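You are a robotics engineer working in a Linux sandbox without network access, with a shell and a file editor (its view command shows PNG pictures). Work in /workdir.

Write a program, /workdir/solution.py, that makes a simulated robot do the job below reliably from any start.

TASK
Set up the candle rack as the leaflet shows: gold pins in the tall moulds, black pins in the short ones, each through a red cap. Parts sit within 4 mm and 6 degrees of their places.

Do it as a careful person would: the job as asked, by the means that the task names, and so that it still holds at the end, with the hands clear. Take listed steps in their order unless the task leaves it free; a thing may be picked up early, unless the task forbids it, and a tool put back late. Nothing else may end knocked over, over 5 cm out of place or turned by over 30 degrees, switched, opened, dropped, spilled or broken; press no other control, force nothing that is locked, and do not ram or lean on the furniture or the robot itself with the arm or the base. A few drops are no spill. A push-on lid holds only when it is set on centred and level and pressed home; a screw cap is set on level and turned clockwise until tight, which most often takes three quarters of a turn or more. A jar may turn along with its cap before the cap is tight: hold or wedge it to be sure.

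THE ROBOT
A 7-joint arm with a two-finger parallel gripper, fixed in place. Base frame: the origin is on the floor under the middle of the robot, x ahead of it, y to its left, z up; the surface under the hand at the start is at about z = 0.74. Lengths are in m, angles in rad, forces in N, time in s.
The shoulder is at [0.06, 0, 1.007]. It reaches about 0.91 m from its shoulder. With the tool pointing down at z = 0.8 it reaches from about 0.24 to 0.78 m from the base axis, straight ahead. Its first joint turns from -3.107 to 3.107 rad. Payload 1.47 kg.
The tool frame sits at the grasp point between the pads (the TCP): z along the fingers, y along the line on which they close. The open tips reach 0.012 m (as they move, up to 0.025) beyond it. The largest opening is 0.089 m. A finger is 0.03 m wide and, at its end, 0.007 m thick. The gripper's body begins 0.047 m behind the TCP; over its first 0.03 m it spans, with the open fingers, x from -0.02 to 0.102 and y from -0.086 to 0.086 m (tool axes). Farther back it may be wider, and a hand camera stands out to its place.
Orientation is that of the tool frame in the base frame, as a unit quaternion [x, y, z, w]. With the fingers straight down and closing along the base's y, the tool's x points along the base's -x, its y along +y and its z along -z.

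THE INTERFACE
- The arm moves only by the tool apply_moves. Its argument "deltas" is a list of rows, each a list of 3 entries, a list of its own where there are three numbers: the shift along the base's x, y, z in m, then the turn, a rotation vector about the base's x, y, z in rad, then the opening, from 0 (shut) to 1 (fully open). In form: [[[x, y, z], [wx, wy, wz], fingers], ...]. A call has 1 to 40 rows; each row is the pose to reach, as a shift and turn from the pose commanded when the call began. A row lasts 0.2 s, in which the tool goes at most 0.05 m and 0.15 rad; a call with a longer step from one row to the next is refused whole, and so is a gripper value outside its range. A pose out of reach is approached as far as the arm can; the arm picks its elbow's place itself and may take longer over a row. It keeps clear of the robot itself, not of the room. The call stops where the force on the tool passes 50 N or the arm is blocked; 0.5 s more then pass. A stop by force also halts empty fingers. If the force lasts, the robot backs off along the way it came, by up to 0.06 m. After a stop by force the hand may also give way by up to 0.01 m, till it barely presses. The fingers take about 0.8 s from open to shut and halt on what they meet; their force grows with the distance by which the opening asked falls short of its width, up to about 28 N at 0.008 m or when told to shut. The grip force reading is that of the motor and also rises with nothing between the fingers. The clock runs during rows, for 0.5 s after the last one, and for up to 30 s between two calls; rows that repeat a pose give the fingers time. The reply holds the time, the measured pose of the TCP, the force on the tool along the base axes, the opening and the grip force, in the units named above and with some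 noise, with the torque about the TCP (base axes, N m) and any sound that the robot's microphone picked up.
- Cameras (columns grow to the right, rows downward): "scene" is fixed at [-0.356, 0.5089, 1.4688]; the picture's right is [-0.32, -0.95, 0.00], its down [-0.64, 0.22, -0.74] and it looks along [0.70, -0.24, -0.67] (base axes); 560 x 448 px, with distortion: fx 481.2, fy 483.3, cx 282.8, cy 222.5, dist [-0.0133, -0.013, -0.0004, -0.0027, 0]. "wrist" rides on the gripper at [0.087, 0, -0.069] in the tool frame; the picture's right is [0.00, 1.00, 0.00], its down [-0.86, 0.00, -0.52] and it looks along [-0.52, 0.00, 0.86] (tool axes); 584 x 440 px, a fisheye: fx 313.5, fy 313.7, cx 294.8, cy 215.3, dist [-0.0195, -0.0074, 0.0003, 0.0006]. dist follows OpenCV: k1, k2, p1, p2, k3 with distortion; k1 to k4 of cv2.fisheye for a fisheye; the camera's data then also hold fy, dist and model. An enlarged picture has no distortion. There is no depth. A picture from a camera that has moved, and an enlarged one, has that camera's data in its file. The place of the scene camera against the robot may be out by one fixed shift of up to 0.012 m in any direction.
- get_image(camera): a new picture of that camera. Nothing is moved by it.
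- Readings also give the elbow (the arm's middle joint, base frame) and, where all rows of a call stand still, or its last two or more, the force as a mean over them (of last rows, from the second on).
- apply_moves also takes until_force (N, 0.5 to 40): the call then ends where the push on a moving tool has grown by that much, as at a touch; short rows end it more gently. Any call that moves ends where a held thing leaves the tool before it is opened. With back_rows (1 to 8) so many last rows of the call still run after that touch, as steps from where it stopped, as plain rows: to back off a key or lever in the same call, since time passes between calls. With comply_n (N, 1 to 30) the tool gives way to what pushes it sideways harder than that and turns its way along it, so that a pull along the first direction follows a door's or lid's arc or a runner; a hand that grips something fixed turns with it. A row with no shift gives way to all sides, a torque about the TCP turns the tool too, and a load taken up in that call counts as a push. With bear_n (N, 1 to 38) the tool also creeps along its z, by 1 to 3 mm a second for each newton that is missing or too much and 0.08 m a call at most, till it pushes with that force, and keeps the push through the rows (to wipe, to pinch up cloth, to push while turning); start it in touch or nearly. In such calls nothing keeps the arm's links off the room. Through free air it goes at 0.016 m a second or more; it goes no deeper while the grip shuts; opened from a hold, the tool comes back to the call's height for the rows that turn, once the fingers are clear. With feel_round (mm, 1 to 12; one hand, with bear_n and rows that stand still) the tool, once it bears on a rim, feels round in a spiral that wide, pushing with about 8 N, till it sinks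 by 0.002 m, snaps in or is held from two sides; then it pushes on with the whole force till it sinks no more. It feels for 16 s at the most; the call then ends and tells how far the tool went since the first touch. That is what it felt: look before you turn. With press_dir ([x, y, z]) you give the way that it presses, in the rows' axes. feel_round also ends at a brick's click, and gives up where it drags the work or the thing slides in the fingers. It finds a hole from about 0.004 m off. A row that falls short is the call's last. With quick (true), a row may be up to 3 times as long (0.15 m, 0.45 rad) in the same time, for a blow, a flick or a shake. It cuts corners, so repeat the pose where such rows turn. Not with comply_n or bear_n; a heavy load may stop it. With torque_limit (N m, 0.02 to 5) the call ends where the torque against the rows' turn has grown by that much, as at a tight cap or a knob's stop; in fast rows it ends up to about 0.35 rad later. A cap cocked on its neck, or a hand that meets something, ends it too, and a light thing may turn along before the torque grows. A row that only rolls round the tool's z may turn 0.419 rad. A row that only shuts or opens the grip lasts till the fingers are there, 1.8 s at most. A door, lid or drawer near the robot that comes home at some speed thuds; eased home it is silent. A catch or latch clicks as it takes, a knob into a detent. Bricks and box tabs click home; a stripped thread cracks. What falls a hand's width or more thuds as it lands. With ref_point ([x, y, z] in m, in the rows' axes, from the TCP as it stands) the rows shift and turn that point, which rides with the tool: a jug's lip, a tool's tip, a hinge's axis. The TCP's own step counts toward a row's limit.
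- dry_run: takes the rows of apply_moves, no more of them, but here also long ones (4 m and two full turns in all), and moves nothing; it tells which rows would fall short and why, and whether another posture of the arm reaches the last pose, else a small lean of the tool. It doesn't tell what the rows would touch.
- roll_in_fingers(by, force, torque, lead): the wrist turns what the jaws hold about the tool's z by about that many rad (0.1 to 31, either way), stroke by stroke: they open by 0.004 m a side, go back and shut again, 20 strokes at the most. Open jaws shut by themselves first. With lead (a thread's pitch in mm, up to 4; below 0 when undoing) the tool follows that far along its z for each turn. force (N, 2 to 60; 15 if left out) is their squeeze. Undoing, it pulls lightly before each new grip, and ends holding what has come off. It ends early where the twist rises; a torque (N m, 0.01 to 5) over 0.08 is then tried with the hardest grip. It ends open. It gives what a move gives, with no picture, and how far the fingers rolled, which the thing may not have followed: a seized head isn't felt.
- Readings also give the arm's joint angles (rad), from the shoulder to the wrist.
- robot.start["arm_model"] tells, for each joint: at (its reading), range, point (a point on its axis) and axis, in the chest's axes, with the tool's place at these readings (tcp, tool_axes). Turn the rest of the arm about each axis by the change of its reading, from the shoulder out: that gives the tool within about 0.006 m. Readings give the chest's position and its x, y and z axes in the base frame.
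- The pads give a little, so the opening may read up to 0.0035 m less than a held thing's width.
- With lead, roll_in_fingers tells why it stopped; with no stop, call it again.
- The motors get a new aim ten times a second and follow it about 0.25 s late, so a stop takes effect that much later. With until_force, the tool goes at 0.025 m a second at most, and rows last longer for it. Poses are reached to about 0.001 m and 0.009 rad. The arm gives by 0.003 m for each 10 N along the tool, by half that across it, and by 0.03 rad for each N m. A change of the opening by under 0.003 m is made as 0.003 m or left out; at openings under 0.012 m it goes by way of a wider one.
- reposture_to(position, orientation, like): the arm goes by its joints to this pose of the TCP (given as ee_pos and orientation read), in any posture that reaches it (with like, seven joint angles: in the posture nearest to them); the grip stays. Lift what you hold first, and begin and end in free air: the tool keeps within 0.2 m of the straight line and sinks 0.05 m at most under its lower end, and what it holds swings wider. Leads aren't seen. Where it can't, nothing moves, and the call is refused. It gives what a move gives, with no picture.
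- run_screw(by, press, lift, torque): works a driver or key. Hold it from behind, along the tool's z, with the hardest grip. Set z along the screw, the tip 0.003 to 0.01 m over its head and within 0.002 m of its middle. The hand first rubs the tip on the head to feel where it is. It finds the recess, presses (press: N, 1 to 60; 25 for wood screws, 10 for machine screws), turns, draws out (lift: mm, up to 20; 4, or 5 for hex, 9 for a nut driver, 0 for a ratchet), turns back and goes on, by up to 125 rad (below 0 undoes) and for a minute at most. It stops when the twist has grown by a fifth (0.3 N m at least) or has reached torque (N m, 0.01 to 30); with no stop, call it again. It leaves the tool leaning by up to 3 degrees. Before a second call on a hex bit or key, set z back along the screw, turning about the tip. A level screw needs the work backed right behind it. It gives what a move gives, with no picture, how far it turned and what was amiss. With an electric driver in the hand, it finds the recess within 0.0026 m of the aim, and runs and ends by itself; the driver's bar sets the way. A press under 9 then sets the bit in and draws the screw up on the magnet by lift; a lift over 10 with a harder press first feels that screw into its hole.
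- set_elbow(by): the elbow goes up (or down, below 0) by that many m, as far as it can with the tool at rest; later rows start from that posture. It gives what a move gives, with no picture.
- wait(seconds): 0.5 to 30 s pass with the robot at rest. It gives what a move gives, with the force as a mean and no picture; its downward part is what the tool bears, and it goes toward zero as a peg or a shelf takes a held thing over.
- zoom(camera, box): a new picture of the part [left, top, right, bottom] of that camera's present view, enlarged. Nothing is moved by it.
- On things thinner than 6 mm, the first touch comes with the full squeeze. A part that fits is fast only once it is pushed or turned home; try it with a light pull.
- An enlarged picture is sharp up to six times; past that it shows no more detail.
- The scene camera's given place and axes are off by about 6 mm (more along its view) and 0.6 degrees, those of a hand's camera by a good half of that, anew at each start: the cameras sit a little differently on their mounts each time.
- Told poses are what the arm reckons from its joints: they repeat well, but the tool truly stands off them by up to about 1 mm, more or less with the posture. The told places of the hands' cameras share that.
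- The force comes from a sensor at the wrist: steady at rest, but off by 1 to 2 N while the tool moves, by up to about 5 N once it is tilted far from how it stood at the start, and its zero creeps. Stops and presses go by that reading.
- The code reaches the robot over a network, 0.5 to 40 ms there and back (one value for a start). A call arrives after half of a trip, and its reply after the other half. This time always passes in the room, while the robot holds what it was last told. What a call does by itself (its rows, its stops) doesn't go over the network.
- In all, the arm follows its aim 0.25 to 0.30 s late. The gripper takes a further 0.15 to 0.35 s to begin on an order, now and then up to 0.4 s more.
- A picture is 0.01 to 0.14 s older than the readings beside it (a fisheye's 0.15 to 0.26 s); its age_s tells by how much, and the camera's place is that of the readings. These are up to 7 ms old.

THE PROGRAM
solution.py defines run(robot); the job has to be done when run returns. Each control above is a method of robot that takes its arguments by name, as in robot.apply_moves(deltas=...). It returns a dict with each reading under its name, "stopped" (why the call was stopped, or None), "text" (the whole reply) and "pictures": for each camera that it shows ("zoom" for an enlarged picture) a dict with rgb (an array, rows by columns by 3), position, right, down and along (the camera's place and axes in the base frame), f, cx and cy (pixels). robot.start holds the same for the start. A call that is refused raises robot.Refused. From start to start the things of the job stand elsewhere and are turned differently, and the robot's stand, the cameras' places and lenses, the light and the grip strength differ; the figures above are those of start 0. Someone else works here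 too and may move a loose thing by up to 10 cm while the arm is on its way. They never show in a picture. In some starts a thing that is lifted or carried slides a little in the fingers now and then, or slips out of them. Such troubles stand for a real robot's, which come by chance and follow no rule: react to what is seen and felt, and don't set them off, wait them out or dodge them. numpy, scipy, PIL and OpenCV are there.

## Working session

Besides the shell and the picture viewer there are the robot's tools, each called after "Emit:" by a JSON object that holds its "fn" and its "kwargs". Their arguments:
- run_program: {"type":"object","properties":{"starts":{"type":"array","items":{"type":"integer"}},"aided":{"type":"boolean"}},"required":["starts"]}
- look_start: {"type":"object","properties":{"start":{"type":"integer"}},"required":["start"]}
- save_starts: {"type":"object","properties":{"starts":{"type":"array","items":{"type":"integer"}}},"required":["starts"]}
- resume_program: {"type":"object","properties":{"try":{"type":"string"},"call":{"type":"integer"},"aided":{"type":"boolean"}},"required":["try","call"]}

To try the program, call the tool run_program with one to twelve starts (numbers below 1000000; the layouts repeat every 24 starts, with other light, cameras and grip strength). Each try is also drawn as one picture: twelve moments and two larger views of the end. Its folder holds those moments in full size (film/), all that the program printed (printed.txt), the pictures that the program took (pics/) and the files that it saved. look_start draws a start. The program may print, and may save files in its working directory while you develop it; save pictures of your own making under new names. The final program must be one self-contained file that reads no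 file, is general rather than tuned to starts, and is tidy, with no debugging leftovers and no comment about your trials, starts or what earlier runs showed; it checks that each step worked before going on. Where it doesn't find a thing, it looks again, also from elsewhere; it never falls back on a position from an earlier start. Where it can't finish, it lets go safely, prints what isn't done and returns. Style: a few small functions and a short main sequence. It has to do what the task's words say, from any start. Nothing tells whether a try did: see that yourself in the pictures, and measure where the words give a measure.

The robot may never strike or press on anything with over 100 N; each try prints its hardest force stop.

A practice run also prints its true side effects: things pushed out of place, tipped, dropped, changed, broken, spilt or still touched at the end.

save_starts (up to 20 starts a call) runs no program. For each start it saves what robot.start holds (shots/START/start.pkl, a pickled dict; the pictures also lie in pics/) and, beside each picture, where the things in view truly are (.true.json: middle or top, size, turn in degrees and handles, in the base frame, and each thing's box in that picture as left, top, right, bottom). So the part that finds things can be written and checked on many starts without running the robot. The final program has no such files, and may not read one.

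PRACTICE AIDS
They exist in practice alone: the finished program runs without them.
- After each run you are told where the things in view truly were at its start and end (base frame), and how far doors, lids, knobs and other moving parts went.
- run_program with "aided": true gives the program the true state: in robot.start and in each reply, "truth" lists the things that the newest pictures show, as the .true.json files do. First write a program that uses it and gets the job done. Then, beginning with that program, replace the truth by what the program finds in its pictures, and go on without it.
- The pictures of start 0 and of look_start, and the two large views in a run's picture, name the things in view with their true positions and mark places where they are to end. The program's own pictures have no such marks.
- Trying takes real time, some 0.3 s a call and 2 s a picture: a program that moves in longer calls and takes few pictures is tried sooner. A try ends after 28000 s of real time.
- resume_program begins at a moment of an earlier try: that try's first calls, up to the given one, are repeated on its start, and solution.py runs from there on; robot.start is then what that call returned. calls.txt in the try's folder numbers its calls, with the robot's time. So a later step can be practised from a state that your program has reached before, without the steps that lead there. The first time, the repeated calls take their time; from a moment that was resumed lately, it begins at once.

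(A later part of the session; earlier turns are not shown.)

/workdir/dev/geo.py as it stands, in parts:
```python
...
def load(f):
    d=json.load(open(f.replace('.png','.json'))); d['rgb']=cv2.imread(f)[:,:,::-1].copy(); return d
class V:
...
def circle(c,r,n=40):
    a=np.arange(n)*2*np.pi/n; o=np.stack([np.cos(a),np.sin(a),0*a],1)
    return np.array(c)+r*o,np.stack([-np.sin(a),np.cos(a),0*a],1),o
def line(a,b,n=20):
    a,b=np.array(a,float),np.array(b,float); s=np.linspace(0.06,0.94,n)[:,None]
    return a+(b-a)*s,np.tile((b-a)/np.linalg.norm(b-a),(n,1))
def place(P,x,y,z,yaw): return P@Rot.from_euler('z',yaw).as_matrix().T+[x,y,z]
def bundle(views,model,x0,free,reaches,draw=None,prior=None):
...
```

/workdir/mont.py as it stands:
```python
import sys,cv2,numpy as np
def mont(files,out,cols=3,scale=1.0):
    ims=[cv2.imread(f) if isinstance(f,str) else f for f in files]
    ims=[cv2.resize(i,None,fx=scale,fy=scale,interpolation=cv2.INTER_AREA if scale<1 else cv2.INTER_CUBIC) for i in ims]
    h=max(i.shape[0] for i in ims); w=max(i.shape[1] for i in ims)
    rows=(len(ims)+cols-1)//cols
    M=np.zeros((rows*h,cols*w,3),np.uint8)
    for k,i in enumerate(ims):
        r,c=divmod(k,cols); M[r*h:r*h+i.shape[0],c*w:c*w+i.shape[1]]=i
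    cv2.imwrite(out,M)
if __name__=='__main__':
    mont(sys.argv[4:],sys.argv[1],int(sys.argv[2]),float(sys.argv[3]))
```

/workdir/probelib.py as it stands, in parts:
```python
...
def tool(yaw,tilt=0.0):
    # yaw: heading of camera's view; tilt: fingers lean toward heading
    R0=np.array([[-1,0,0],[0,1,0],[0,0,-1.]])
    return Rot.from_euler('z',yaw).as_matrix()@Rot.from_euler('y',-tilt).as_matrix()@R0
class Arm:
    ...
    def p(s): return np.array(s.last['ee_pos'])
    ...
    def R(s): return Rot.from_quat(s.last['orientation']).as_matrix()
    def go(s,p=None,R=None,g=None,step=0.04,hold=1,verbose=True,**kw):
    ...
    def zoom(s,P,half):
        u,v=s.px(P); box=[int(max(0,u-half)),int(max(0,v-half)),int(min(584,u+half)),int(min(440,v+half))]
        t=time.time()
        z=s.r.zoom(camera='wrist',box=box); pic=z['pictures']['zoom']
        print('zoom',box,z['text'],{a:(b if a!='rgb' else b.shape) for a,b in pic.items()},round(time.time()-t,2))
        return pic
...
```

View /workdir/m.png

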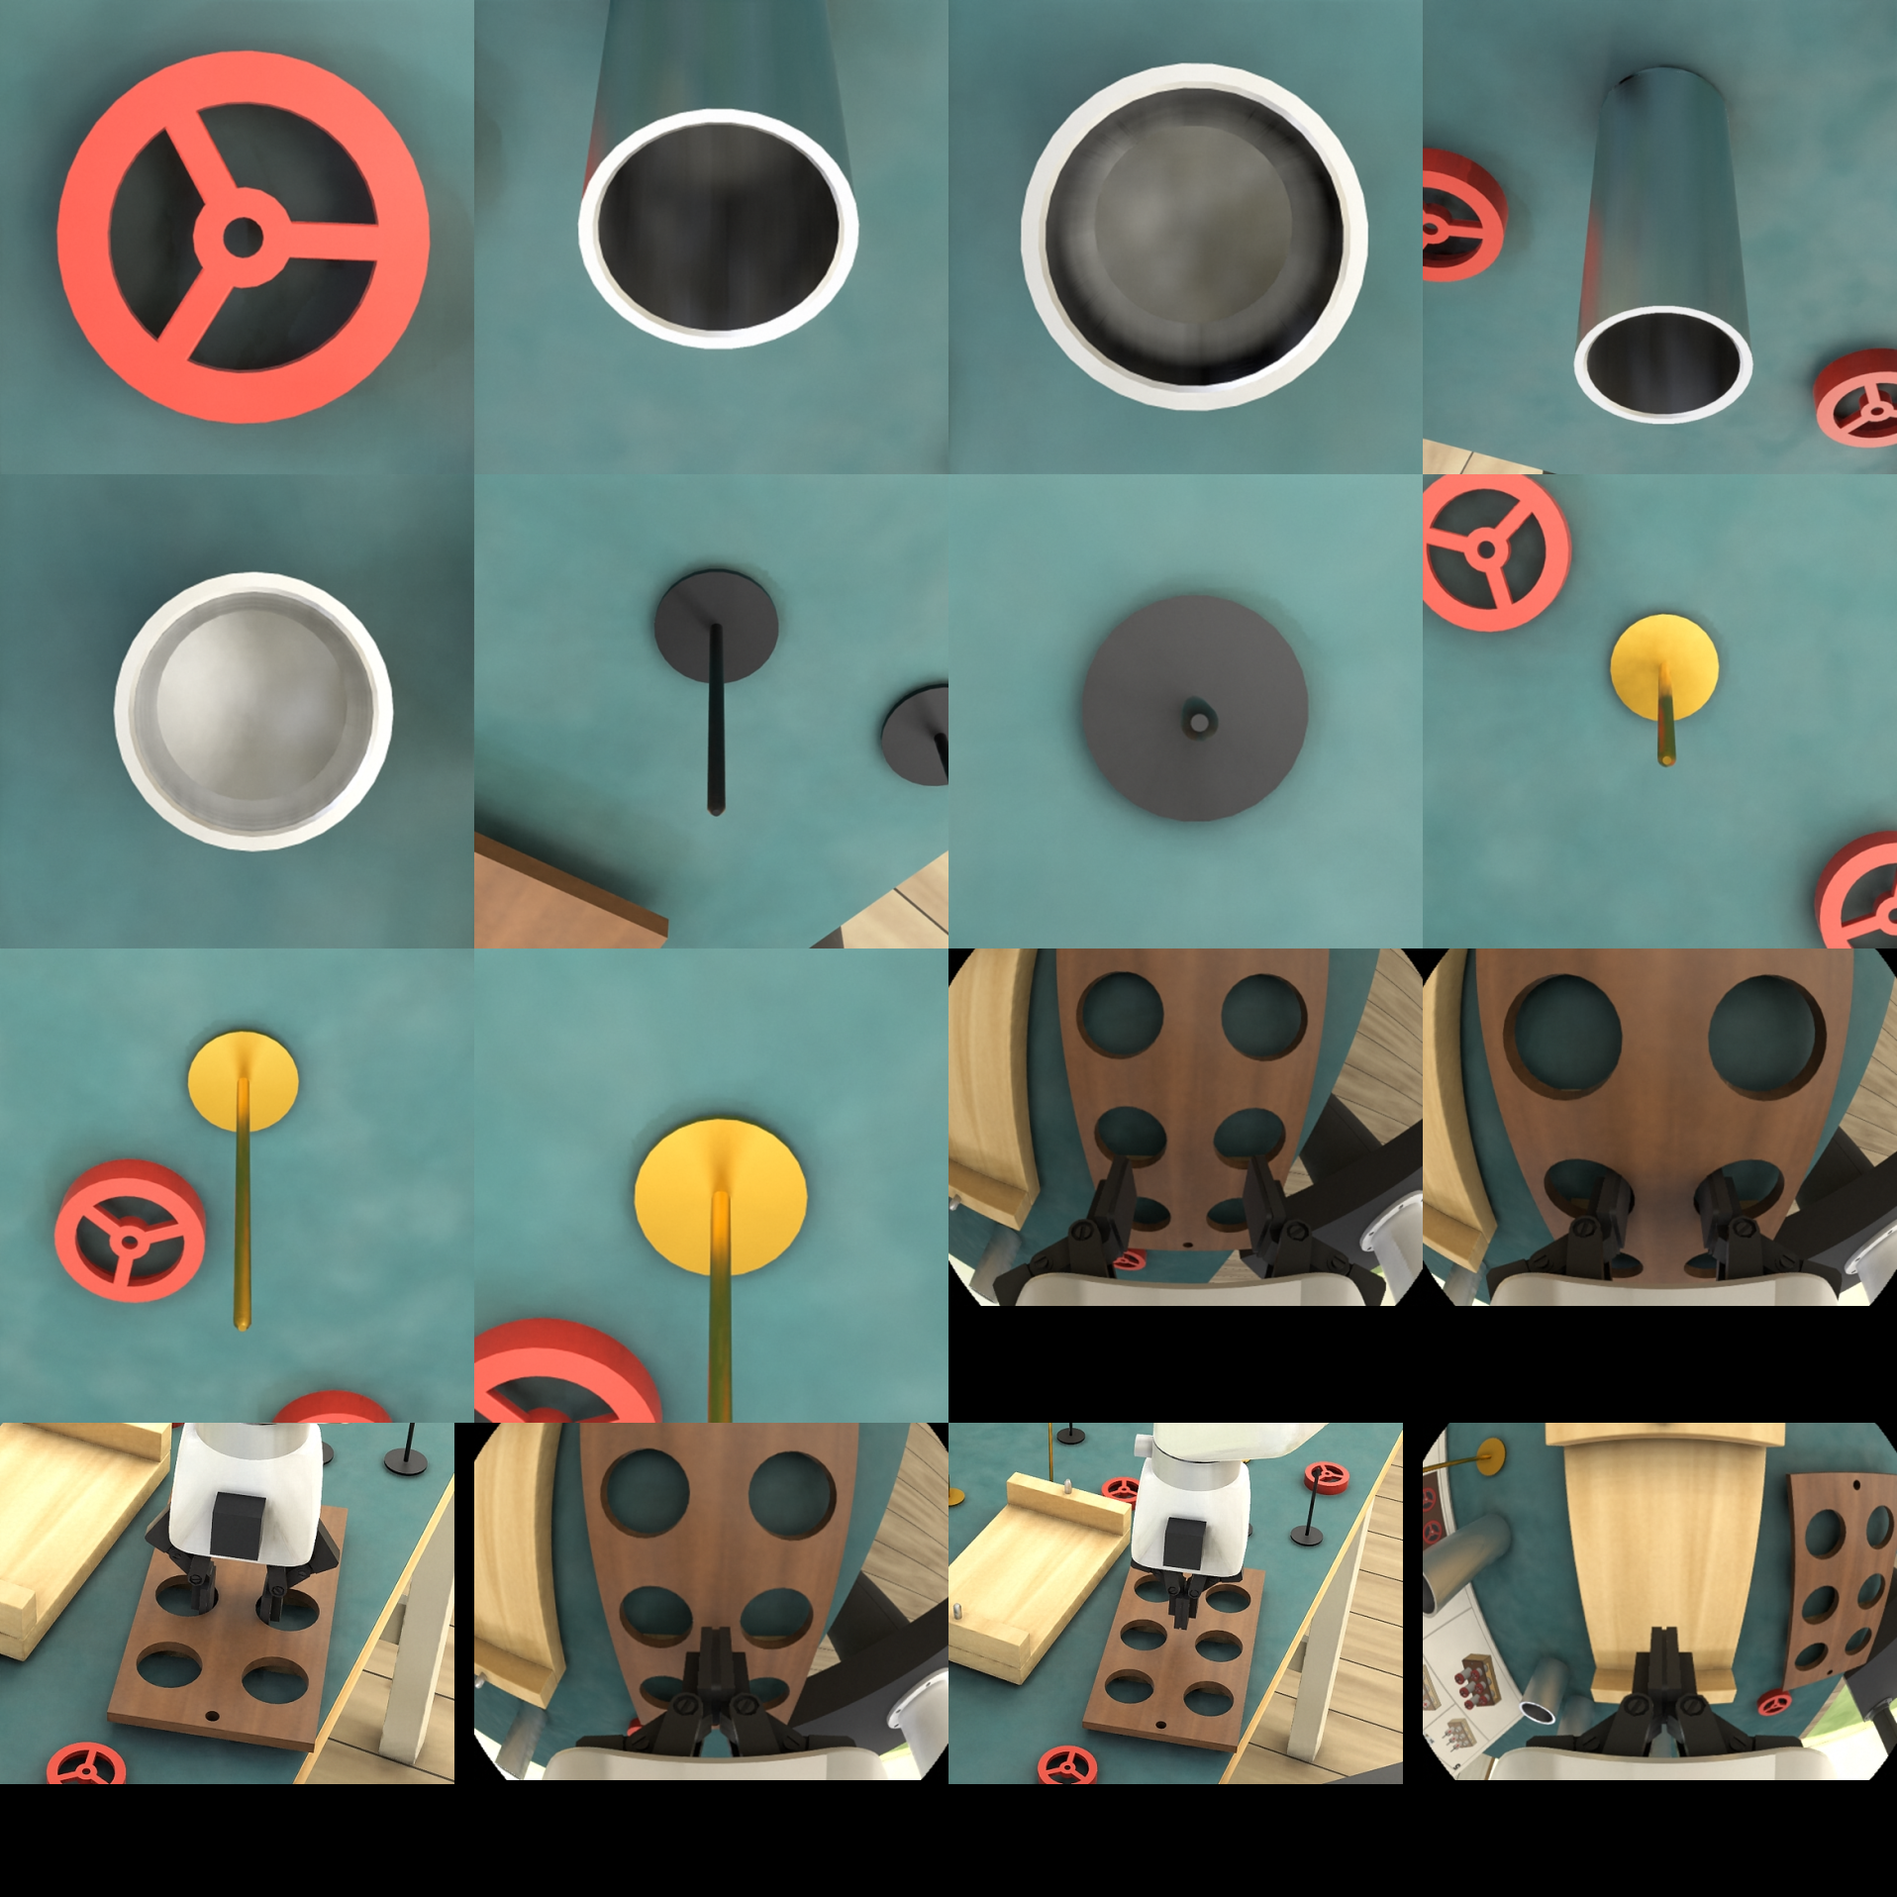

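```bash
cd /workdir/dev; cat > g2.py <<'E'
from geo import *
he={k:v for k,v in json.load(open('he0.json')).items() if k[0]=='h'}
def L(run,ns): return [V(load(f'../runs/{run}_start0/pics/{n}_zoom.png')) for n in ns.split()]
def cat(parts,x,yaw=0):
    P=np.concatenate([p[0] for p in parts]);T=np.concatenate([p[1] for p in parts]);vis=np.concatenate([p[2] if len(p)>2 else np.ones(len(p[0]),bool) for p in parts])
    return place(P,x['x'],x['y'],x['z'],yaw),place(T,0,0,0,yaw),vis
def local(v,x,yaw=0): return Rot.from_euler('z',-yaw).apply(v.C-[x['x'],x['y'],x['z']])
def rack(x,v,k):
    c=local(v,x,x['yaw']); ps=[]
    for i in(-1,1):
        for X in(x['L'],x['Li']): ps.append(line([i*X,-x['W'],x['H']],[i*X,x['W'],x['H']]))
        for j in(-1,1): ps.append(line([i*x['Li'],j*x['W'],x['H']],[i*x['L'],j*x['W'],x['H']],6))
        ps.append(line([-x['Li']*.9,i*x['Wb'],x['B']],[x['Li']*.9,i*x['Wb'],x['B']]))
        P,T=line([-x['L'],i*x['Wb'],x['z0']],[x['L'],i*x['Wb'],x['z0']]); ps.append((P,T,np.full(len(P),i*c[1]>0.1)))
        P,T,o=circle([i*x['dx'],0,x['dz']],0.002,10); ps.append((P,T))
    return cat(ps,x,x['yaw'])
views=L('005','054 058 063 055 059 064')+L('004','008 010')
x=dict(x=0.5055,y=0.294,z=0.74,yaw=-np.pi/4,L=0.128,Li=0.106,W=0.072,Wb=0.072,H=0.054,B=0.024,z0=0,dx=0.117,dz=0.071,**he)
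x=bundle(views,rack,x,['x','y','yaw','H','B'],[12,8,6,4])
x=bundle(views,rack,x,['x','y','yaw','H','B','L','Li','W','Wb','z0','dx','dz'],[4,3,2,2],draw='../m.png')
def cap(x,v,k):
    c=local(v,x); ps=[circle([0,0,0],x[r],60)[:2] for r in('R','Ri','Rh','rh')]
    P,T,o=circle([0,0,-x['H']],x['R'],60); ps.append((P,T,(o*(c-P)).sum(1)>0.02))
    P,T,o=circle([0,0,-x['t']],x['Ri'],60); ps.append((P,T,(o*(c-P)).sum(1)<-0.06))
    P,T,o=circle([0,0,-x['th']],x['Rh'],60); ps.append((P,T,(o*(c-P)).sum(1)>0.06))
    return cat(ps,x)
views=L('006','005 008 039')+L('004','016 018')
x=dict(x=0.2435,y=0.327,z=0.753,R=0.026,Ri=0.0188,Rh=0.0068,rh=0.0028,H=0.013,t=0.004,th=0.007,**he)
x=bundle(views,cap,x,['x','y','z'],[20,12,8,6])
x=bundle(views,cap,x,['x','y','z','R','Ri','Rh','rh','H','t','th'],[10,8,6,4,4],draw='../m2.png')
# small moves
views=L('006','008 010 013 015 017 019 022 024 026 028 031')
cmd=np.array([[0,0,0],[8,-8,38],[14,-40,60],[92,17,18],[16,-21,20],[-123,-34,-54],[-167,-66,-73],[-143,-4,-81],[-61,-44,-60],[-6,-38,-105],[-62,-66,-91]])/100
for v,c in zip(views,cmd):
    import io,contextlib
    with contextlib.redirect_stdout(io.StringIO()): y=bundle([v],cap,x,['x','y','z'],[8,4,3])
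    print('cmd',c,'told',np.round((v.C-views[0].C)*1000,2),'cap',np.round([y['x']*1000,y['y']*1000,y['z']*1000],2),np.round(Rot.from_matrix(v.R@views[0].R.T).as_rotvec()*1000,1))
def mould(x,v,k):
    c=local(v,x); ps=[circle([0,0,0],x['R'],60)[:2],circle([0,0,-x['ch']],x['Ri'],60)[:2]]
    P,T,o=circle([0,0,-x['fl']],x['Ri'],60); ps.append((P,T,np.full(60,k==1)))
    return cat(ps,x)
views=L('006','042 046 051')
x=dict(x=0.2045,y=0.490,z=0.85,R=0.022,Ri=0.019,ch=0.0015,fl=0.107,**he)
x=bundle(views,mould,x,['x','y','z'],[20,12,8,6])
x=bundle(views,mould,x,['x','y','z','R','Ri','ch','fl'],[6,4,4],draw='../m3.png')
def pin(x,v,k):
    c=local(v,x); ps=[circle([0,0,0],x['R'],60)[:2]]
    P,T,o=circle([0,0,-x['t']],x['R'],60); ps.append((P,T,(o*(c-P)).sum(1)>0.08))
    s=np.array([-c[1],c[0],0])/np.hypot(c[0],c[1])
    for i in(-1,1): 
        P,T=line(i*x['r']*s+[0,0,0.02],i*x['r']*s+[0,0,0.08]); ps.append((P,T,np.full(20,k!=1)))
    return cat(ps,x)
views=L('006','059 064')+L('004','029')
x=dict(x=0.531,y=0.03,z=0.743,R=0.018,t=0.003,r=0.002,**he)
x=bundle(views,pin,x,['x','y','z'],[12,8,6])
x=bundle(views,pin,x,['x','y','z','R','t','r'],[4,4,3])
E
python3 g2.py 2>&1 | sed 's/np.float64//g'; ls ../runs/006_start0/pics/*.png | sed -n '3,24p' | xargs -n1 basename | tr '\n' ' '
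```

```text
numpy/_core/fromnumeric.py:3860: RuntimeWarning: Mean of empty slice.
  return _methods._mean(a, axis=axis, dtype=dtype,
numpy/_core/_methods.py:144: RuntimeWarning: invalid value encountered in scalar divide
  ret = ret.dtype.type(ret / rcount)
median res [0.44, 0.51, 0.65, 0.96, 1.97, 2.09, 1.01, 1.59]
{'x': (504.94), 'y': (294.17), 'yaw': (-779.5), 'H': (55.34), 'B': (24.56)}
median res [0.28, 0.34, 0.49, 0.36, 0.46, 0.27, 0.69, 1.17]
{'x': (504.93), 'y': (294.23), 'yaw': (-778.96), 'H': (54.93), 'B': (24.7), 'L': (127.51), 'Li': (106.23), 'W': (71.91), 'Wb': (71.8), 'z0': (4.79), 'dx': (116.8), 'dz': (71.96)}
median res [2.66, 1.91, nan, 2.23, 2.13]
{'x': (243.32), 'y': (326.54), 'z': (753.77)}
median res [2.04, 0.21, nan, 2.77, 2.98]
{'x': (243.02), 'y': (326.68), 'z': (753.63), 'R': (26.0), 'Ri': (18.93), 'Rh': (7.02), 'rh': (2.82), 'H': (12.94), 't': (4.01), 'th': (6.01)}
cmd [0. 0. 0.] told [0. 0. 0.] cap [243.   326.68 753.56] [0. 0. 0.]
cmd [ 0.08 -0.08  0.38] told [ 0.   0.  -0.1] cap [242.99 326.72 753.51] [-0.1  0.  -0. ]
cmd [ 0.14 -0.4   0.6 ] told [ 0.   0.  -0.1] cap [243.  326.7 753.5] [-0.1  0.  -0. ]
cmd [0.92 0.17 0.18] told [ 1.4  0.4 -0.1] cap [243.1  326.55 753.55] [0.2 0.3 0.1]
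cmd [ 0.16 -0.21  0.2 ] told [-0.3 -0.2  0. ] cap [242.69 326.53 753.67] [-0.3  0.3  0.1]
cmd [-1.23 -0.34 -0.54] told [-0.8  0.  -0.1] cap [243.13 326.44 753.51] [-0.1  0.2  0.2]
cmd [-1.67 -0.66 -0.73] told [-1.2 -1.  -1.1] cap [243.04 326.36 753.49] [-0.2 -0.1 -0.1]
cmd [-1.43 -0.04 -0.81] told [-1.  -0.1 -1. ] cap [242.85 326.35 753.64] [-0.2  0.3 -0.2]
cmd [-0.61 -0.44 -0.6 ] told [-1.  -0.1 -0.9] cap [242.84 326.36 753.72] [-0.1  0.3 -0.2]
cmd [-0.06 -0.38 -1.05] told [ 0.1 -0.3 -0.9] cap [243.03 326.49 753.7 ] [0.1 0.2 0. ]
cmd [-0.62 -0.66 -0.91] told [ 0.1 -0.3 -0.8] cap [243.04 326.49 753.77] [0.1 0.2 0. ]
median res [0.19, 0.88, nan]
{'x': (203.73), 'y': (489.11), 'z': (850.04)}
median res [0.22, 0.31, nan]
{'x': (203.72), 'y': (489.11), 'z': (849.61), 'R': (22.07), 'Ri': (18.99), 'ch': (0.84), 'fl': (107.03)}
median res [1.32, nan, 0.8]
{'x': (529.74), 'y': (29.8), 'z': (745.21)}
median res [0.66, nan, 0.84]
{'x': (529.67), 'y': (29.85), 'z': (745.13), 'R': (17.91), 't': (2.4), 'r': (2.12)}
005_zoom.png 008_zoom.png 010_zoom.png 013_zoom.png 015_zoom.png 017_zoom.png 019_zoom.png 022_zoom.png 024_zoom.png 026_zoom.png 028_zoom.png 031_zoom.png 034_zoom.png 039_zoom.png 042_zoom.png 046_zoom.png 051_zoom.png 056_zoom.png 059_zoom.png 064_zoom.png 068_zoom.png 069_zoom.png 
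```

View /workdir/m.png

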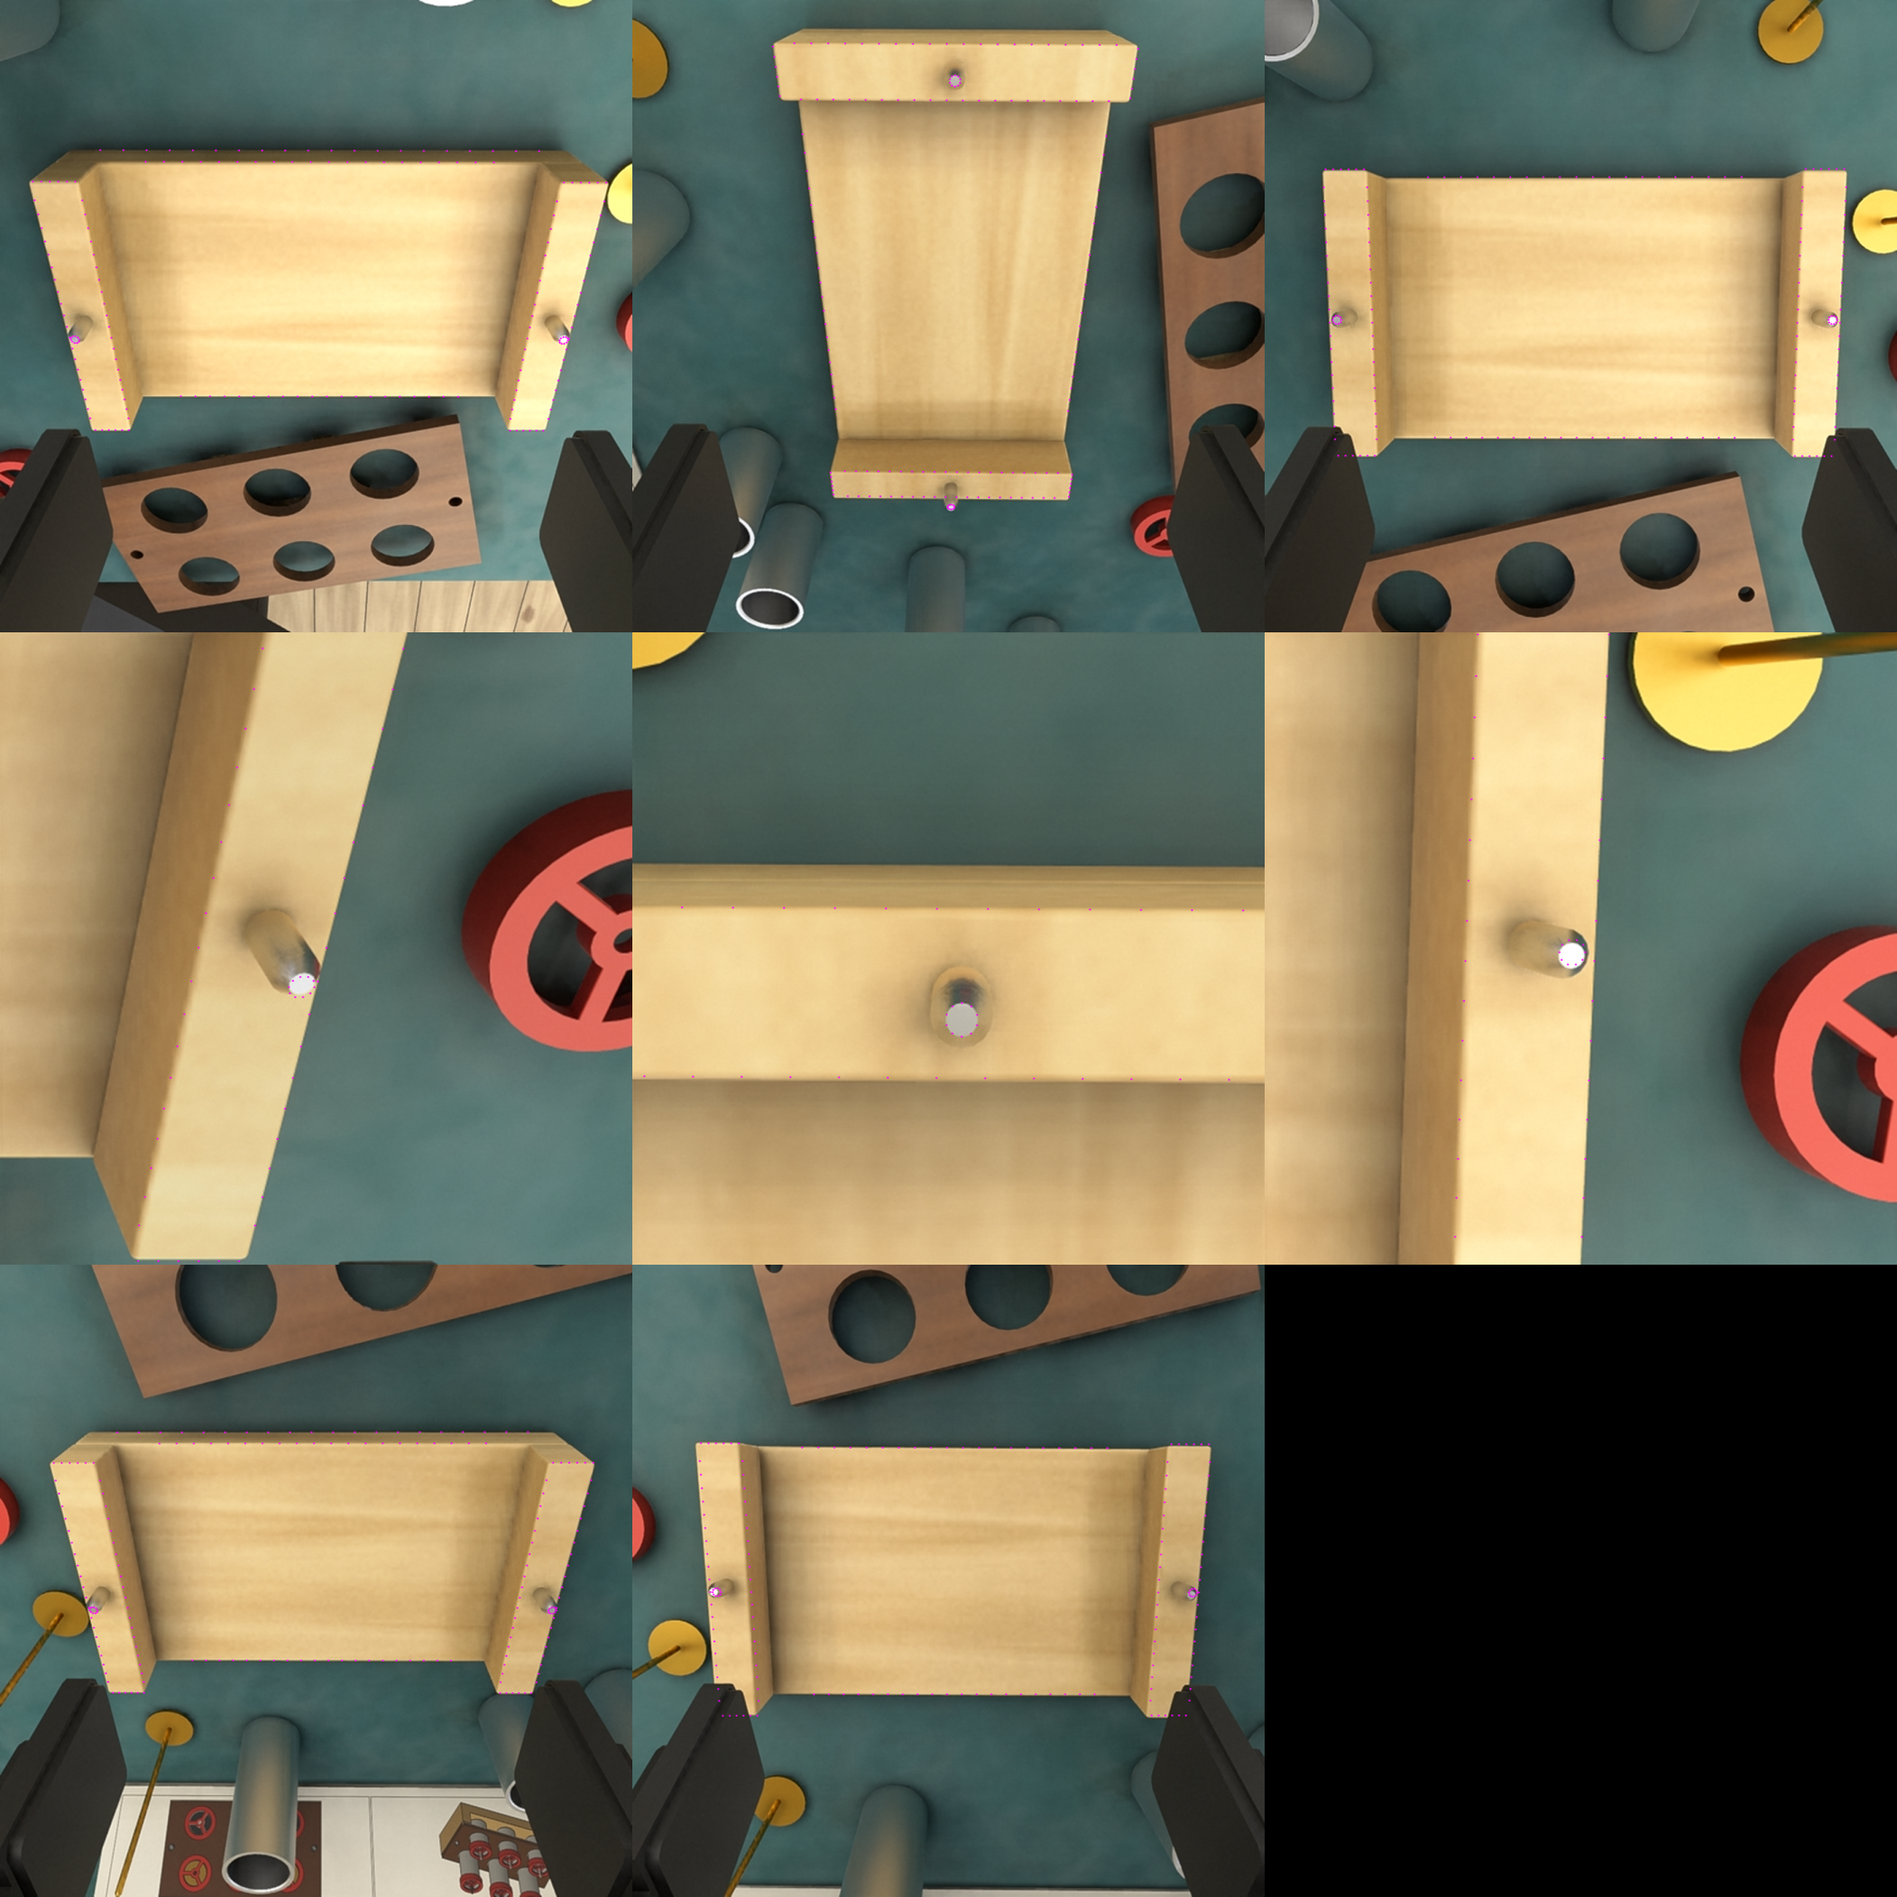

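```bash
cd /workdir; cat probelib.py > solution.py; cat >> solution.py <<'E'
def szoom(robot,P,half):
    c=robot.start['pictures']['scene']; v=np.array(P)-c['position']
    u=c['cx']+c['f']*(v@c['right'])/(v@c['along']); w=c['cy']+c['f']*(v@c['down'])/(v@c['along'])
    robot.zoom(camera='scene',box=[int(max(0,u-half*1.25)),int(max(0,w-half)),int(min(560,u+half*1.25)),int(min(448,w+half))])
def run(robot):
    a=Arm(robot)
    T={t['name']:t for t in robot.start['truth']}
    print(T['hole plate'])
    P=np.array(T['hole plate']['centre'])+[-0.0005,0.001,0.005]; yaw=np.radians(T['hole plate']['yaw']+180)
    az=np.arctan2(P[1],P[0]-0.06)
    R=tool(yaw)
    a.last=robot.reposture_to(position=list(P+[0,0,0.25]),orientation=list(Rot.from_matrix(R).as_quat()),like=[az,-0.4,0,2.0,0,1.4,az-yaw+np.pi])
    for dz in (0.006,0.006,0.003,0.012):
        a.go(P+[0,0,0.05],R,g=0.65,hold=5)
        a.go(P+[0,0,dz],R,step=0.01,until_force=5)
        a.go(g=0.0,hold=6); z=a.p[2]
        for k in range(4):
            a.go(a.p+[0,0,0.015],step=0.005,hold=2); print(a.last['wrist_torque'])
        robot.get_image(camera='wrist'); szoom(robot,P+[0,0,0.05],70)
        a.go([a.p[0],a.p[1],z],step=0.01,until_force=5)
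        a.go(g=0.6,hold=4)
    a.go(a.p+[0,0,0.1])
E
```

```text
(no output)
```

Emit:
{"fn": "run_program", "kwargs": {"starts": [0,4], "aided": true}}

```text
start 0: the program ran to its end; ended at 85 s after 46 calls; force stops 0; side effects: none; picture: runs/007_start0/film.png
truly, at the start (base frame, m): candle rack middle [0.506, 0.293, 0.775], turned -45.0 degrees; hole plate middle [0.356, 0.171, 0.758], turned -31.0 degrees; tall candle mould middle [0.205, 0.489, 0.795], turned -135.0 degrees; long wick pin middle [0.663, 0.207, 0.805], turned -157.0 degrees; centring cap middle [0.114, 0.483, 0.746], turned -147.0 degrees; tall candle mould middle [0.65, 0.384, 0.795], turned -141.0 degrees; long wick pin middle [0.697, 0.322, 0.805], turned 81.0 degrees; centring cap middle [0.157, 0.637, 0.746], turned -41.0 degrees; tall candle mould middle [0.328, 0.486, 0.795], turned -162.0 degrees; long wick pin middle [0.668, -0.034, 0.805], turned -139.0 degrees; centring cap middle [0.244, 0.326, 0.746], turned -32.0 degrees; short candle mould middle [0.505, 0.492, 0.776], turned -160.0 degrees; short wick pin middle [0.531, 0.029, 0.786], turned -147.0 degrees; centring cap middle [0.585, -0.113, 0.746], turned 111.0 degrees; short candle mould middle [0.438, 0.529, 0.776], turned -65.0 degrees; short wick pin middle [0.494, -0.04, 0.786], turned -10.0 degrees
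truly, at the end (base frame, m): candle rack middle [0.506, 0.293, 0.775], turned -45.0 degrees; hole plate middle [0.356, 0.172, 0.758], turned -31.0 degrees; tall candle mould middle [0.205, 0.489, 0.795], turned -135.0 degrees; long wick pin middle [0.663, 0.207, 0.805], turned -157.0 degrees; centring cap middle [0.114, 0.483, 0.746], turned -147.0 degrees; tall candle mould middle [0.65, 0.384, 0.795], turned -141.0 degrees; long wick pin middle [0.697, 0.322, 0.805], turned 81.0 degrees; centring cap middle [0.157, 0.637, 0.746], turned -41.0 degrees; tall candle mould middle [0.328, 0.486, 0.795], turned -162.0 degrees; centring cap middle [0.244, 0.326, 0.746], turned -32.0 degrees; short candle mould middle [0.505, 0.492, 0.776], turned -160.0 degrees; short wick pin middle [0.531, 0.029, 0.786], turned -147.0 degrees; centring cap middle [0.585, -0.113, 0.746], turned 111.0 degrees; short candle mould middle [0.438, 0.529, 0.776], turned -65.0 degrees; short wick pin middle [0.494, -0.04, 0.786], turned -10.0 degrees; short candle mould middle [0.054, 0.552, 0.776], turned 52.0 degrees
019 0.0007] t 46.3 F [0.4, -0.2, 0.0] w 0.058 0.1 None [] 0.47
go [0.3555 0.172  0.766 ] err [-0.2  0.1  0.3] [-0.0014  0.0025  0.0007] t 49.0 F [0.1, 0.1, 0.2] w 0.058 0.1 None [] 0.77
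go [0.3553 0.1721 0.7663] err [0.1 0.  0.1] [ 0.0019 -0.0005  0.0019] t 51.6 F [0.3, -0.3, 0.3] w 0.0372 28.2 None [] 1.32
go [0.3554 0.1721 0.7814] err [ 0.8  0.1 -0.5] [-0.     -0.     -0.0019] t 53.4 F [-0.1, -0.2, -1.3] w 0.0372 27.8 None [] 0.82
[0.03, -0.01, 0.0]
go [0.3562 0.1722 0.7959] err [-0.3 -0.4 -0.1] [0.     0.     0.0019] t 55.1 F [0.1, 0.2, -1.5] w 0.0372 28.1 None [] 0.72
[-0.02, 0.03, 0.0]
go [0.3559 0.1718 0.8108] err [-0.5  0.1  0.1] [0. 0. 0.] t 56.9 F [0.1, -0.2, -1.4] w 0.0372 27.8 None [] 0.88
[0.04, 0.02, -0.01]
go [0.3554 0.1719 0.8259] err [0.1 0.5 0.5] [0. 0. 0.] t 58.7 F [0.3, -0.3, -1.4] w 0.0372 28.1 None [] 0.81
[0.04, 0.06, 0.01]
go [0.3555 0.1724 0.7664] err [0.  0.1 0. ] [-0.     -0.     -0.0019] t 62.1 F [0.3, -0.2, -0.6] w 0.0372 27.5 stopped in row 8: the force on the tool changed by as much as was asked; the commanded pose now lies on the row's line, as far along as the tool got [] 1.8
go [0.3555 0.1725 0.7664] err [0. 0. 0.] [0.     0.     0.0019] t 64.2 F [0.0, -0.2, 0.4] w 0.0536 0.0 None [] 1.07
go [0.3555 0.172  0.813 ] err [-0.5 -0.   0.4] [0.0005 0.0019 0.0026] t 66.2 F [0.3, -0.2, -0.2] w 0.0576 0.1 None [] 0.53
go [0.3555 0.172  0.775 ] err [ 0.   0.8 -0.5] [0.0005 0.0019 0.0007] t 68.5 F [0.3, -0.1, 0.3] w 0.0576 0.0 None [] 0.56
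go [0.3555 0.1728 0.7745] err [0.  0.  0.1] [0. 0. 0.] t 71.1 F [0.0, -0.7, 0.3] w 0.0376 27.7 None [] 1.35
go [0.3555 0.1728 0.7896] err [ 0.2 -0.9  0.3] [0.     0.     0.0019] t 72.8 F [0.3, -0.1, -1.5] w 0.0376 27.9 None [] 0.95
[0.02, 0.05, 0.0]
go [0.3557 0.1719 0.8049] err [ 0.   0.5 -0.4] [0. 0. 0.] t 74.6 F [0.2, -0.2, -1.3] w 0.0376 27.9 None [] 0.98
[0.04, 0.05, 0.0]
go [0.3557 0.1724 0.8195] err [ 0.6 -0.3  0.4] [0. 0. 0.] t 76.4 F [0.2, 0.1, -1.3] w 0.0376 27.7 None [] 1.08
[-0.01, 0.03, 0.0]
go [0.3563 0.1721 0.8349] err [-0.3 -0.1 -0.9] [0. 0. 0.] t 78.2 F [0.1, -0.4, -1.2] w 0.0376 28.0 None [] 0.99
[0.07, 0.02, 0.0]
go [0.356  0.172  0.7746] err [-0.1  0.5  0.5] [-0.0019  0.0005 -0.0019] t 81.4 F [0.1, -0.1, -1.0] w 0.0376 28.0 None [] 1.87
go [0.3559 0.1725 0.7751] err [-0.1  0.   0. ] [0.     0.     0.0019] t 83.4 F [0.1, -0.2, 0.2] w 0.0528 0.0 None [] 0.89
go [0.3558 0.1725 0.8751] err [-0.2 -0.3  0.3] [ 0.0019 -0.0005 -0.    ] t 84.8 F [0.2, -0.3, 0.0] w 0.0528 0.0 None [] 0.43

start 4: the program ran to its end; ended at 81 s after 46 calls; force stops 0; side effects: none; picture: runs/007_start4/film.png
truly, at the start (base frame, m): candle rack middle [0.56, 0.045, 0.775], turned -93.0 degrees; hole plate middle [0.379, 0.075, 0.758], turned -92.0 degrees; tall candle mould middle [0.67, 0.271, 0.795], turned 25.0 degrees; long wick pin middle [0.687, -0.349, 0.805], turned 34.0 degrees; centring cap middle [0.362, 0.282, 0.746], turned 139.0 degrees; tall candle mould middle [0.694, 0.154, 0.795], turned 105.0 degrees; long wick pin middle [0.5, -0.234, 0.805], turned -55.0 degrees; centring cap middle [0.463, 0.249, 0.746], turned -179.0 degrees; tall candle mould middle [0.344, 0.526, 0.795], turned 142.0 degrees; long wick pin middle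 [0.331, -0.111, 0.805], turned -65.0 degrees; centring cap middle [0.374, 0.386, 0.746], turned 75.0 degrees; short candle mould middle [0.584, 0.256, 0.776], turned 136.0 degrees; short wick pin middle [0.704, -0.195, 0.786], turned 158.0 degrees; centring cap middle [0.326, -0.199, 0.746], turned 4.0 degrees; short candle mould middle [0.525, 0.436, 0.776], turned 154.0 degrees; short wick pin middle [0.6, -0.17, 0.786], turned -165.0 degrees
truly, at the end (base frame, m): candle rack middle [0.56, 0.045, 0.775], turned -93.0 degrees; hole plate middle [0.377, 0.076, 0.758], turned -92.0 degrees; tall candle mould middle [0.67, 0.271, 0.795], turned 25.0 degrees; long wick pin middle [0.687, -0.349, 0.805], turned 34.0 degrees; centring cap middle [0.362, 0.282, 0.746], turned 139.0 degrees; tall candle mould middle [0.694, 0.154, 0.795], turned 105.0 degrees; centring cap middle [0.463, 0.249, 0.746], turned -179.0 degrees; tall candle mould middle [0.344, 0.526, 0.795], turned 142.0 degrees; long wick pin middle [0.331, -0.111, 0.805], turned -65.0 degrees; centring cap middle [0.374, 0.386, 0.746], turned 75.0 degrees; short candle mould middle [0.584, 0.256, 0.776], turned 136.0 degrees; short wick pin middle [0.704, -0.195, 0.786], turned 158.0 degrees; centring cap middle [0.326, -0.199, 0.746], turned 4.0 degrees; short candle mould middle [0.525, 0.436, 0.776], turned 154.0 degrees; short wick pin middle [0.6, -0.17, 0.786], turned -165.0 degrees; centring cap middle [0.402, -0.184, 0.746], turned 86.0 degrees
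ool got [] 1.74
go [0.3793 0.076  0.7699] err [0. 0. 0.] [0. 0. 0.] t 41.7 F [0.1, -0.2, 0.1] w 0.0528 0.1 None [] 0.91
go [0.3785 0.076  0.813 ] err [-0.3  0.1  0.3] [ 0.0014 -0.0014  0.0038] t 43.6 F [-0.1, -0.1, 0.0] w 0.058 0.0 None [] 0.56
go [0.3785 0.076  0.766 ] err [ 0.   0.2 -0.7] [ 0.      0.0028 -0.0047] t 46.2 F [-0.2, -0.1, 0.4] w 0.058 0.1 None [] 0.74
go [0.3785 0.0762 0.7653] err [0.2 0.  0.2] [ 0.0014 -0.0014 -0.    ] t 48.6 F [-0.1, -0.1, 0.6] w 0.0372 25.8 None [] 1.44
go [0.3787 0.0762 0.7805] err [-0.7 -0.6 -0.4] [-0.0014  0.0014  0.    ] t 50.3 F [0.0, -0.2, -1.3] w 0.0372 26.6 None [] 0.84
[0.04, 0.0, 0.01]
go [0.378  0.0756 0.7951] err [0.8 0.7 0.4] [ 0.0014 -0.0014 -0.    ] t 52.1 F [0.1, -0.4, -1.4] w 0.0372 26.0 None [] 0.82
[0.06, 0.02, 0.0]
go [0.3788 0.0763 0.8105] err [ 0.2 -0.7  0.6] [0. 0. 0.] t 53.8 F [0.1, -0.2, -1.4] w 0.0372 25.9 None [] 0.91
[0.03, 0.02, 0.0]
go [0.379  0.0756 0.8261] err [-0.7  0.1 -0.4] [0. 0. 0.] t 55.6 F [0.1, -0.2, -1.1] w 0.0372 26.3 None [] 0.75
[0.05, 0.02, 0.0]
go [0.3783 0.0757 0.7655] err [-0.1  0.4  0.4] [0. 0. 0.] t 58.7 F [0.3, -0.1, -0.9] w 0.0372 26.2 None [] 1.69
go [0.3782 0.0761 0.7659] err [-0.1  0.  -0.1] [0. 0. 0.] t 60.7 F [0.3, -0.1, 0.4] w 0.0536 0.1 None [] 0.85
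go [0.3785 0.076  0.813 ] err [ 1.  -0.3 -0.3] [-0.0027  0.0057  0.0038] t 62.6 F [0.1, 0.0, 0.0] w 0.0576 0.0 None [] 0.5
go [0.3785 0.076  0.775 ] err [-0.5  0.7  0.3] [0.0014 0.0014 0.001 ] t 64.9 F [0.2, -0.1, 0.3] w 0.0576 0.2 None [] 0.75
go [0.378  0.0767 0.7753] err [-0.1 -0.1  0. ] [-0.     -0.0028 -0.0028] t 67.4 F [0.4, -0.4, 0.3] w 0.0376 26.3 None [] 1.4
go [0.3779 0.0766 0.7903] err [ 0.6 -0.3 -0.6] [0. 0. 0.] t 69.2 F [0.1, -0.1, -1.2] w 0.0376 26.0 None [] 1.04
[0.02, 0.03, -0.01]
go [0.3785 0.0763 0.8047] err [-0.5 -0.1  0.7] [0. 0. 0.] t 70.9 F [0.2, -0.3, -1.2] w 0.0376 26.0 None [] 0.98
[0.05, 0.03, 0.0]
go [0.378  0.0762 0.8204] err [ 0.7 -0.1 -0.2] [0. 0. 0.] t 72.7 F [0.4, -0.1, -1.5] w 0.0376 25.8 None [] 1.24
[0.02, 0.06, 0.0]
go [0.3787 0.0761 0.8352] err [-0.6 -0.2  0.3] [0. 0. 0.] t 74.4 F [0.2, -0.3, -1.5] w 0.0376 25.9 None [] 0.92
[0.05, 0.03, 0.01]
go [0.3781 0.0759 0.7753] err [0.2 0.  0.2] [0. 0. 0.] t 77.6 F [0.4, -0.3, -0.4] w 0.0376 26.3 None [] 1.84
go [0.3783 0.0759 0.7755] err [ 0.1  0.  -0.9] [0. 0. 0.] t 79.5 F [0.2, -0.5, 0.3] w 0.0532 0.1 None [] 0.86
go [0.3784 0.0759 0.8746] err [-0.6 -0.1  0.2] [-0.0001 -0.0028 -0.    ] t 80.9 F [0.1, -0.1, 0.1] w 0.0532 0.1 None [] 0.39
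```

```bash
cd /workdir; grep -n 'left the' runs/007_start*/printed.txt | cut -c1-220; head -12 runs/007_start0/printed.txt | cut -c1-200;  python3 mont.py m.png 4 0.82 $(ls runs/007_start0/pics/*.png | tail -n 8)  $(ls runs/007_start4/pics/*.png | tail -n 4)
```

```text
{'name': 'hole plate', 'centre': [0.356, 0.171, 0.758], 'size': [0.256, 0.14, 0.009], 'yaw': -31.0, 'tilt': 0, 'foot_top_z': [0.754, 0.763]}
go [0.3555 0.172  0.813 ] err [-0.4 -0.2 -0.6] [ 0.0005  0.0019 -0.0018] t 7.3 F [-0.3, -0.3, 0.1] w 0.058 0.1 None [] 0.68
go [0.3555 0.172  0.769 ] err [ 0.5  0.7 -0.3] [ 0.0005  0.0019 -0.0018] t 9.8 F [0.1, -0.2, 0.4] w 0.058 0.1 None [] 1.16
go [0.356  0.1727 0.7687] err [0.  0.1 0.5] [ 0.0052 -0.0035  0.0044] t 12.4 F [-0.4, 0.1, 0.3] w 0.0372 26.6 None [] 1.29
go [0.356  0.1728 0.7842] err [ 0.  -0.4  0.2] [0. 0. 0.] t 14.2 F [0.1, -0.1, -1.5] w 0.0372 26.3 None [] 1.32
[0.02, 0.02, 0.0]
go [0.356  0.1724 0.7994] err [ 0.3  0.  -0.3] [0. 0. 0.] t 15.9 F [0.3, 0.0, -1.4] w 0.0372 27.0 None [] 0.69
[-0.01, 0.04, 0.0]
go [0.3563 0.1724 0.8141] err [-0.6 -0.1 -0.2] [ 0.     -0.      0.0019] t 17.7 F [0.0, 0.0, -1.2] w 0.0372 26.2 None [] 0.64
[-0.01, 0.01, -0.01]
go [0.3557 0.1723 0.8289] err [ 0.9 -0.3  0.9] [-0.      0.     -0.0019] t 19.5 F [0.3, -0.1, -1.3] w 0.0372 26.7 None [] 0.81
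[0.02, 0.05, 0.0]
```

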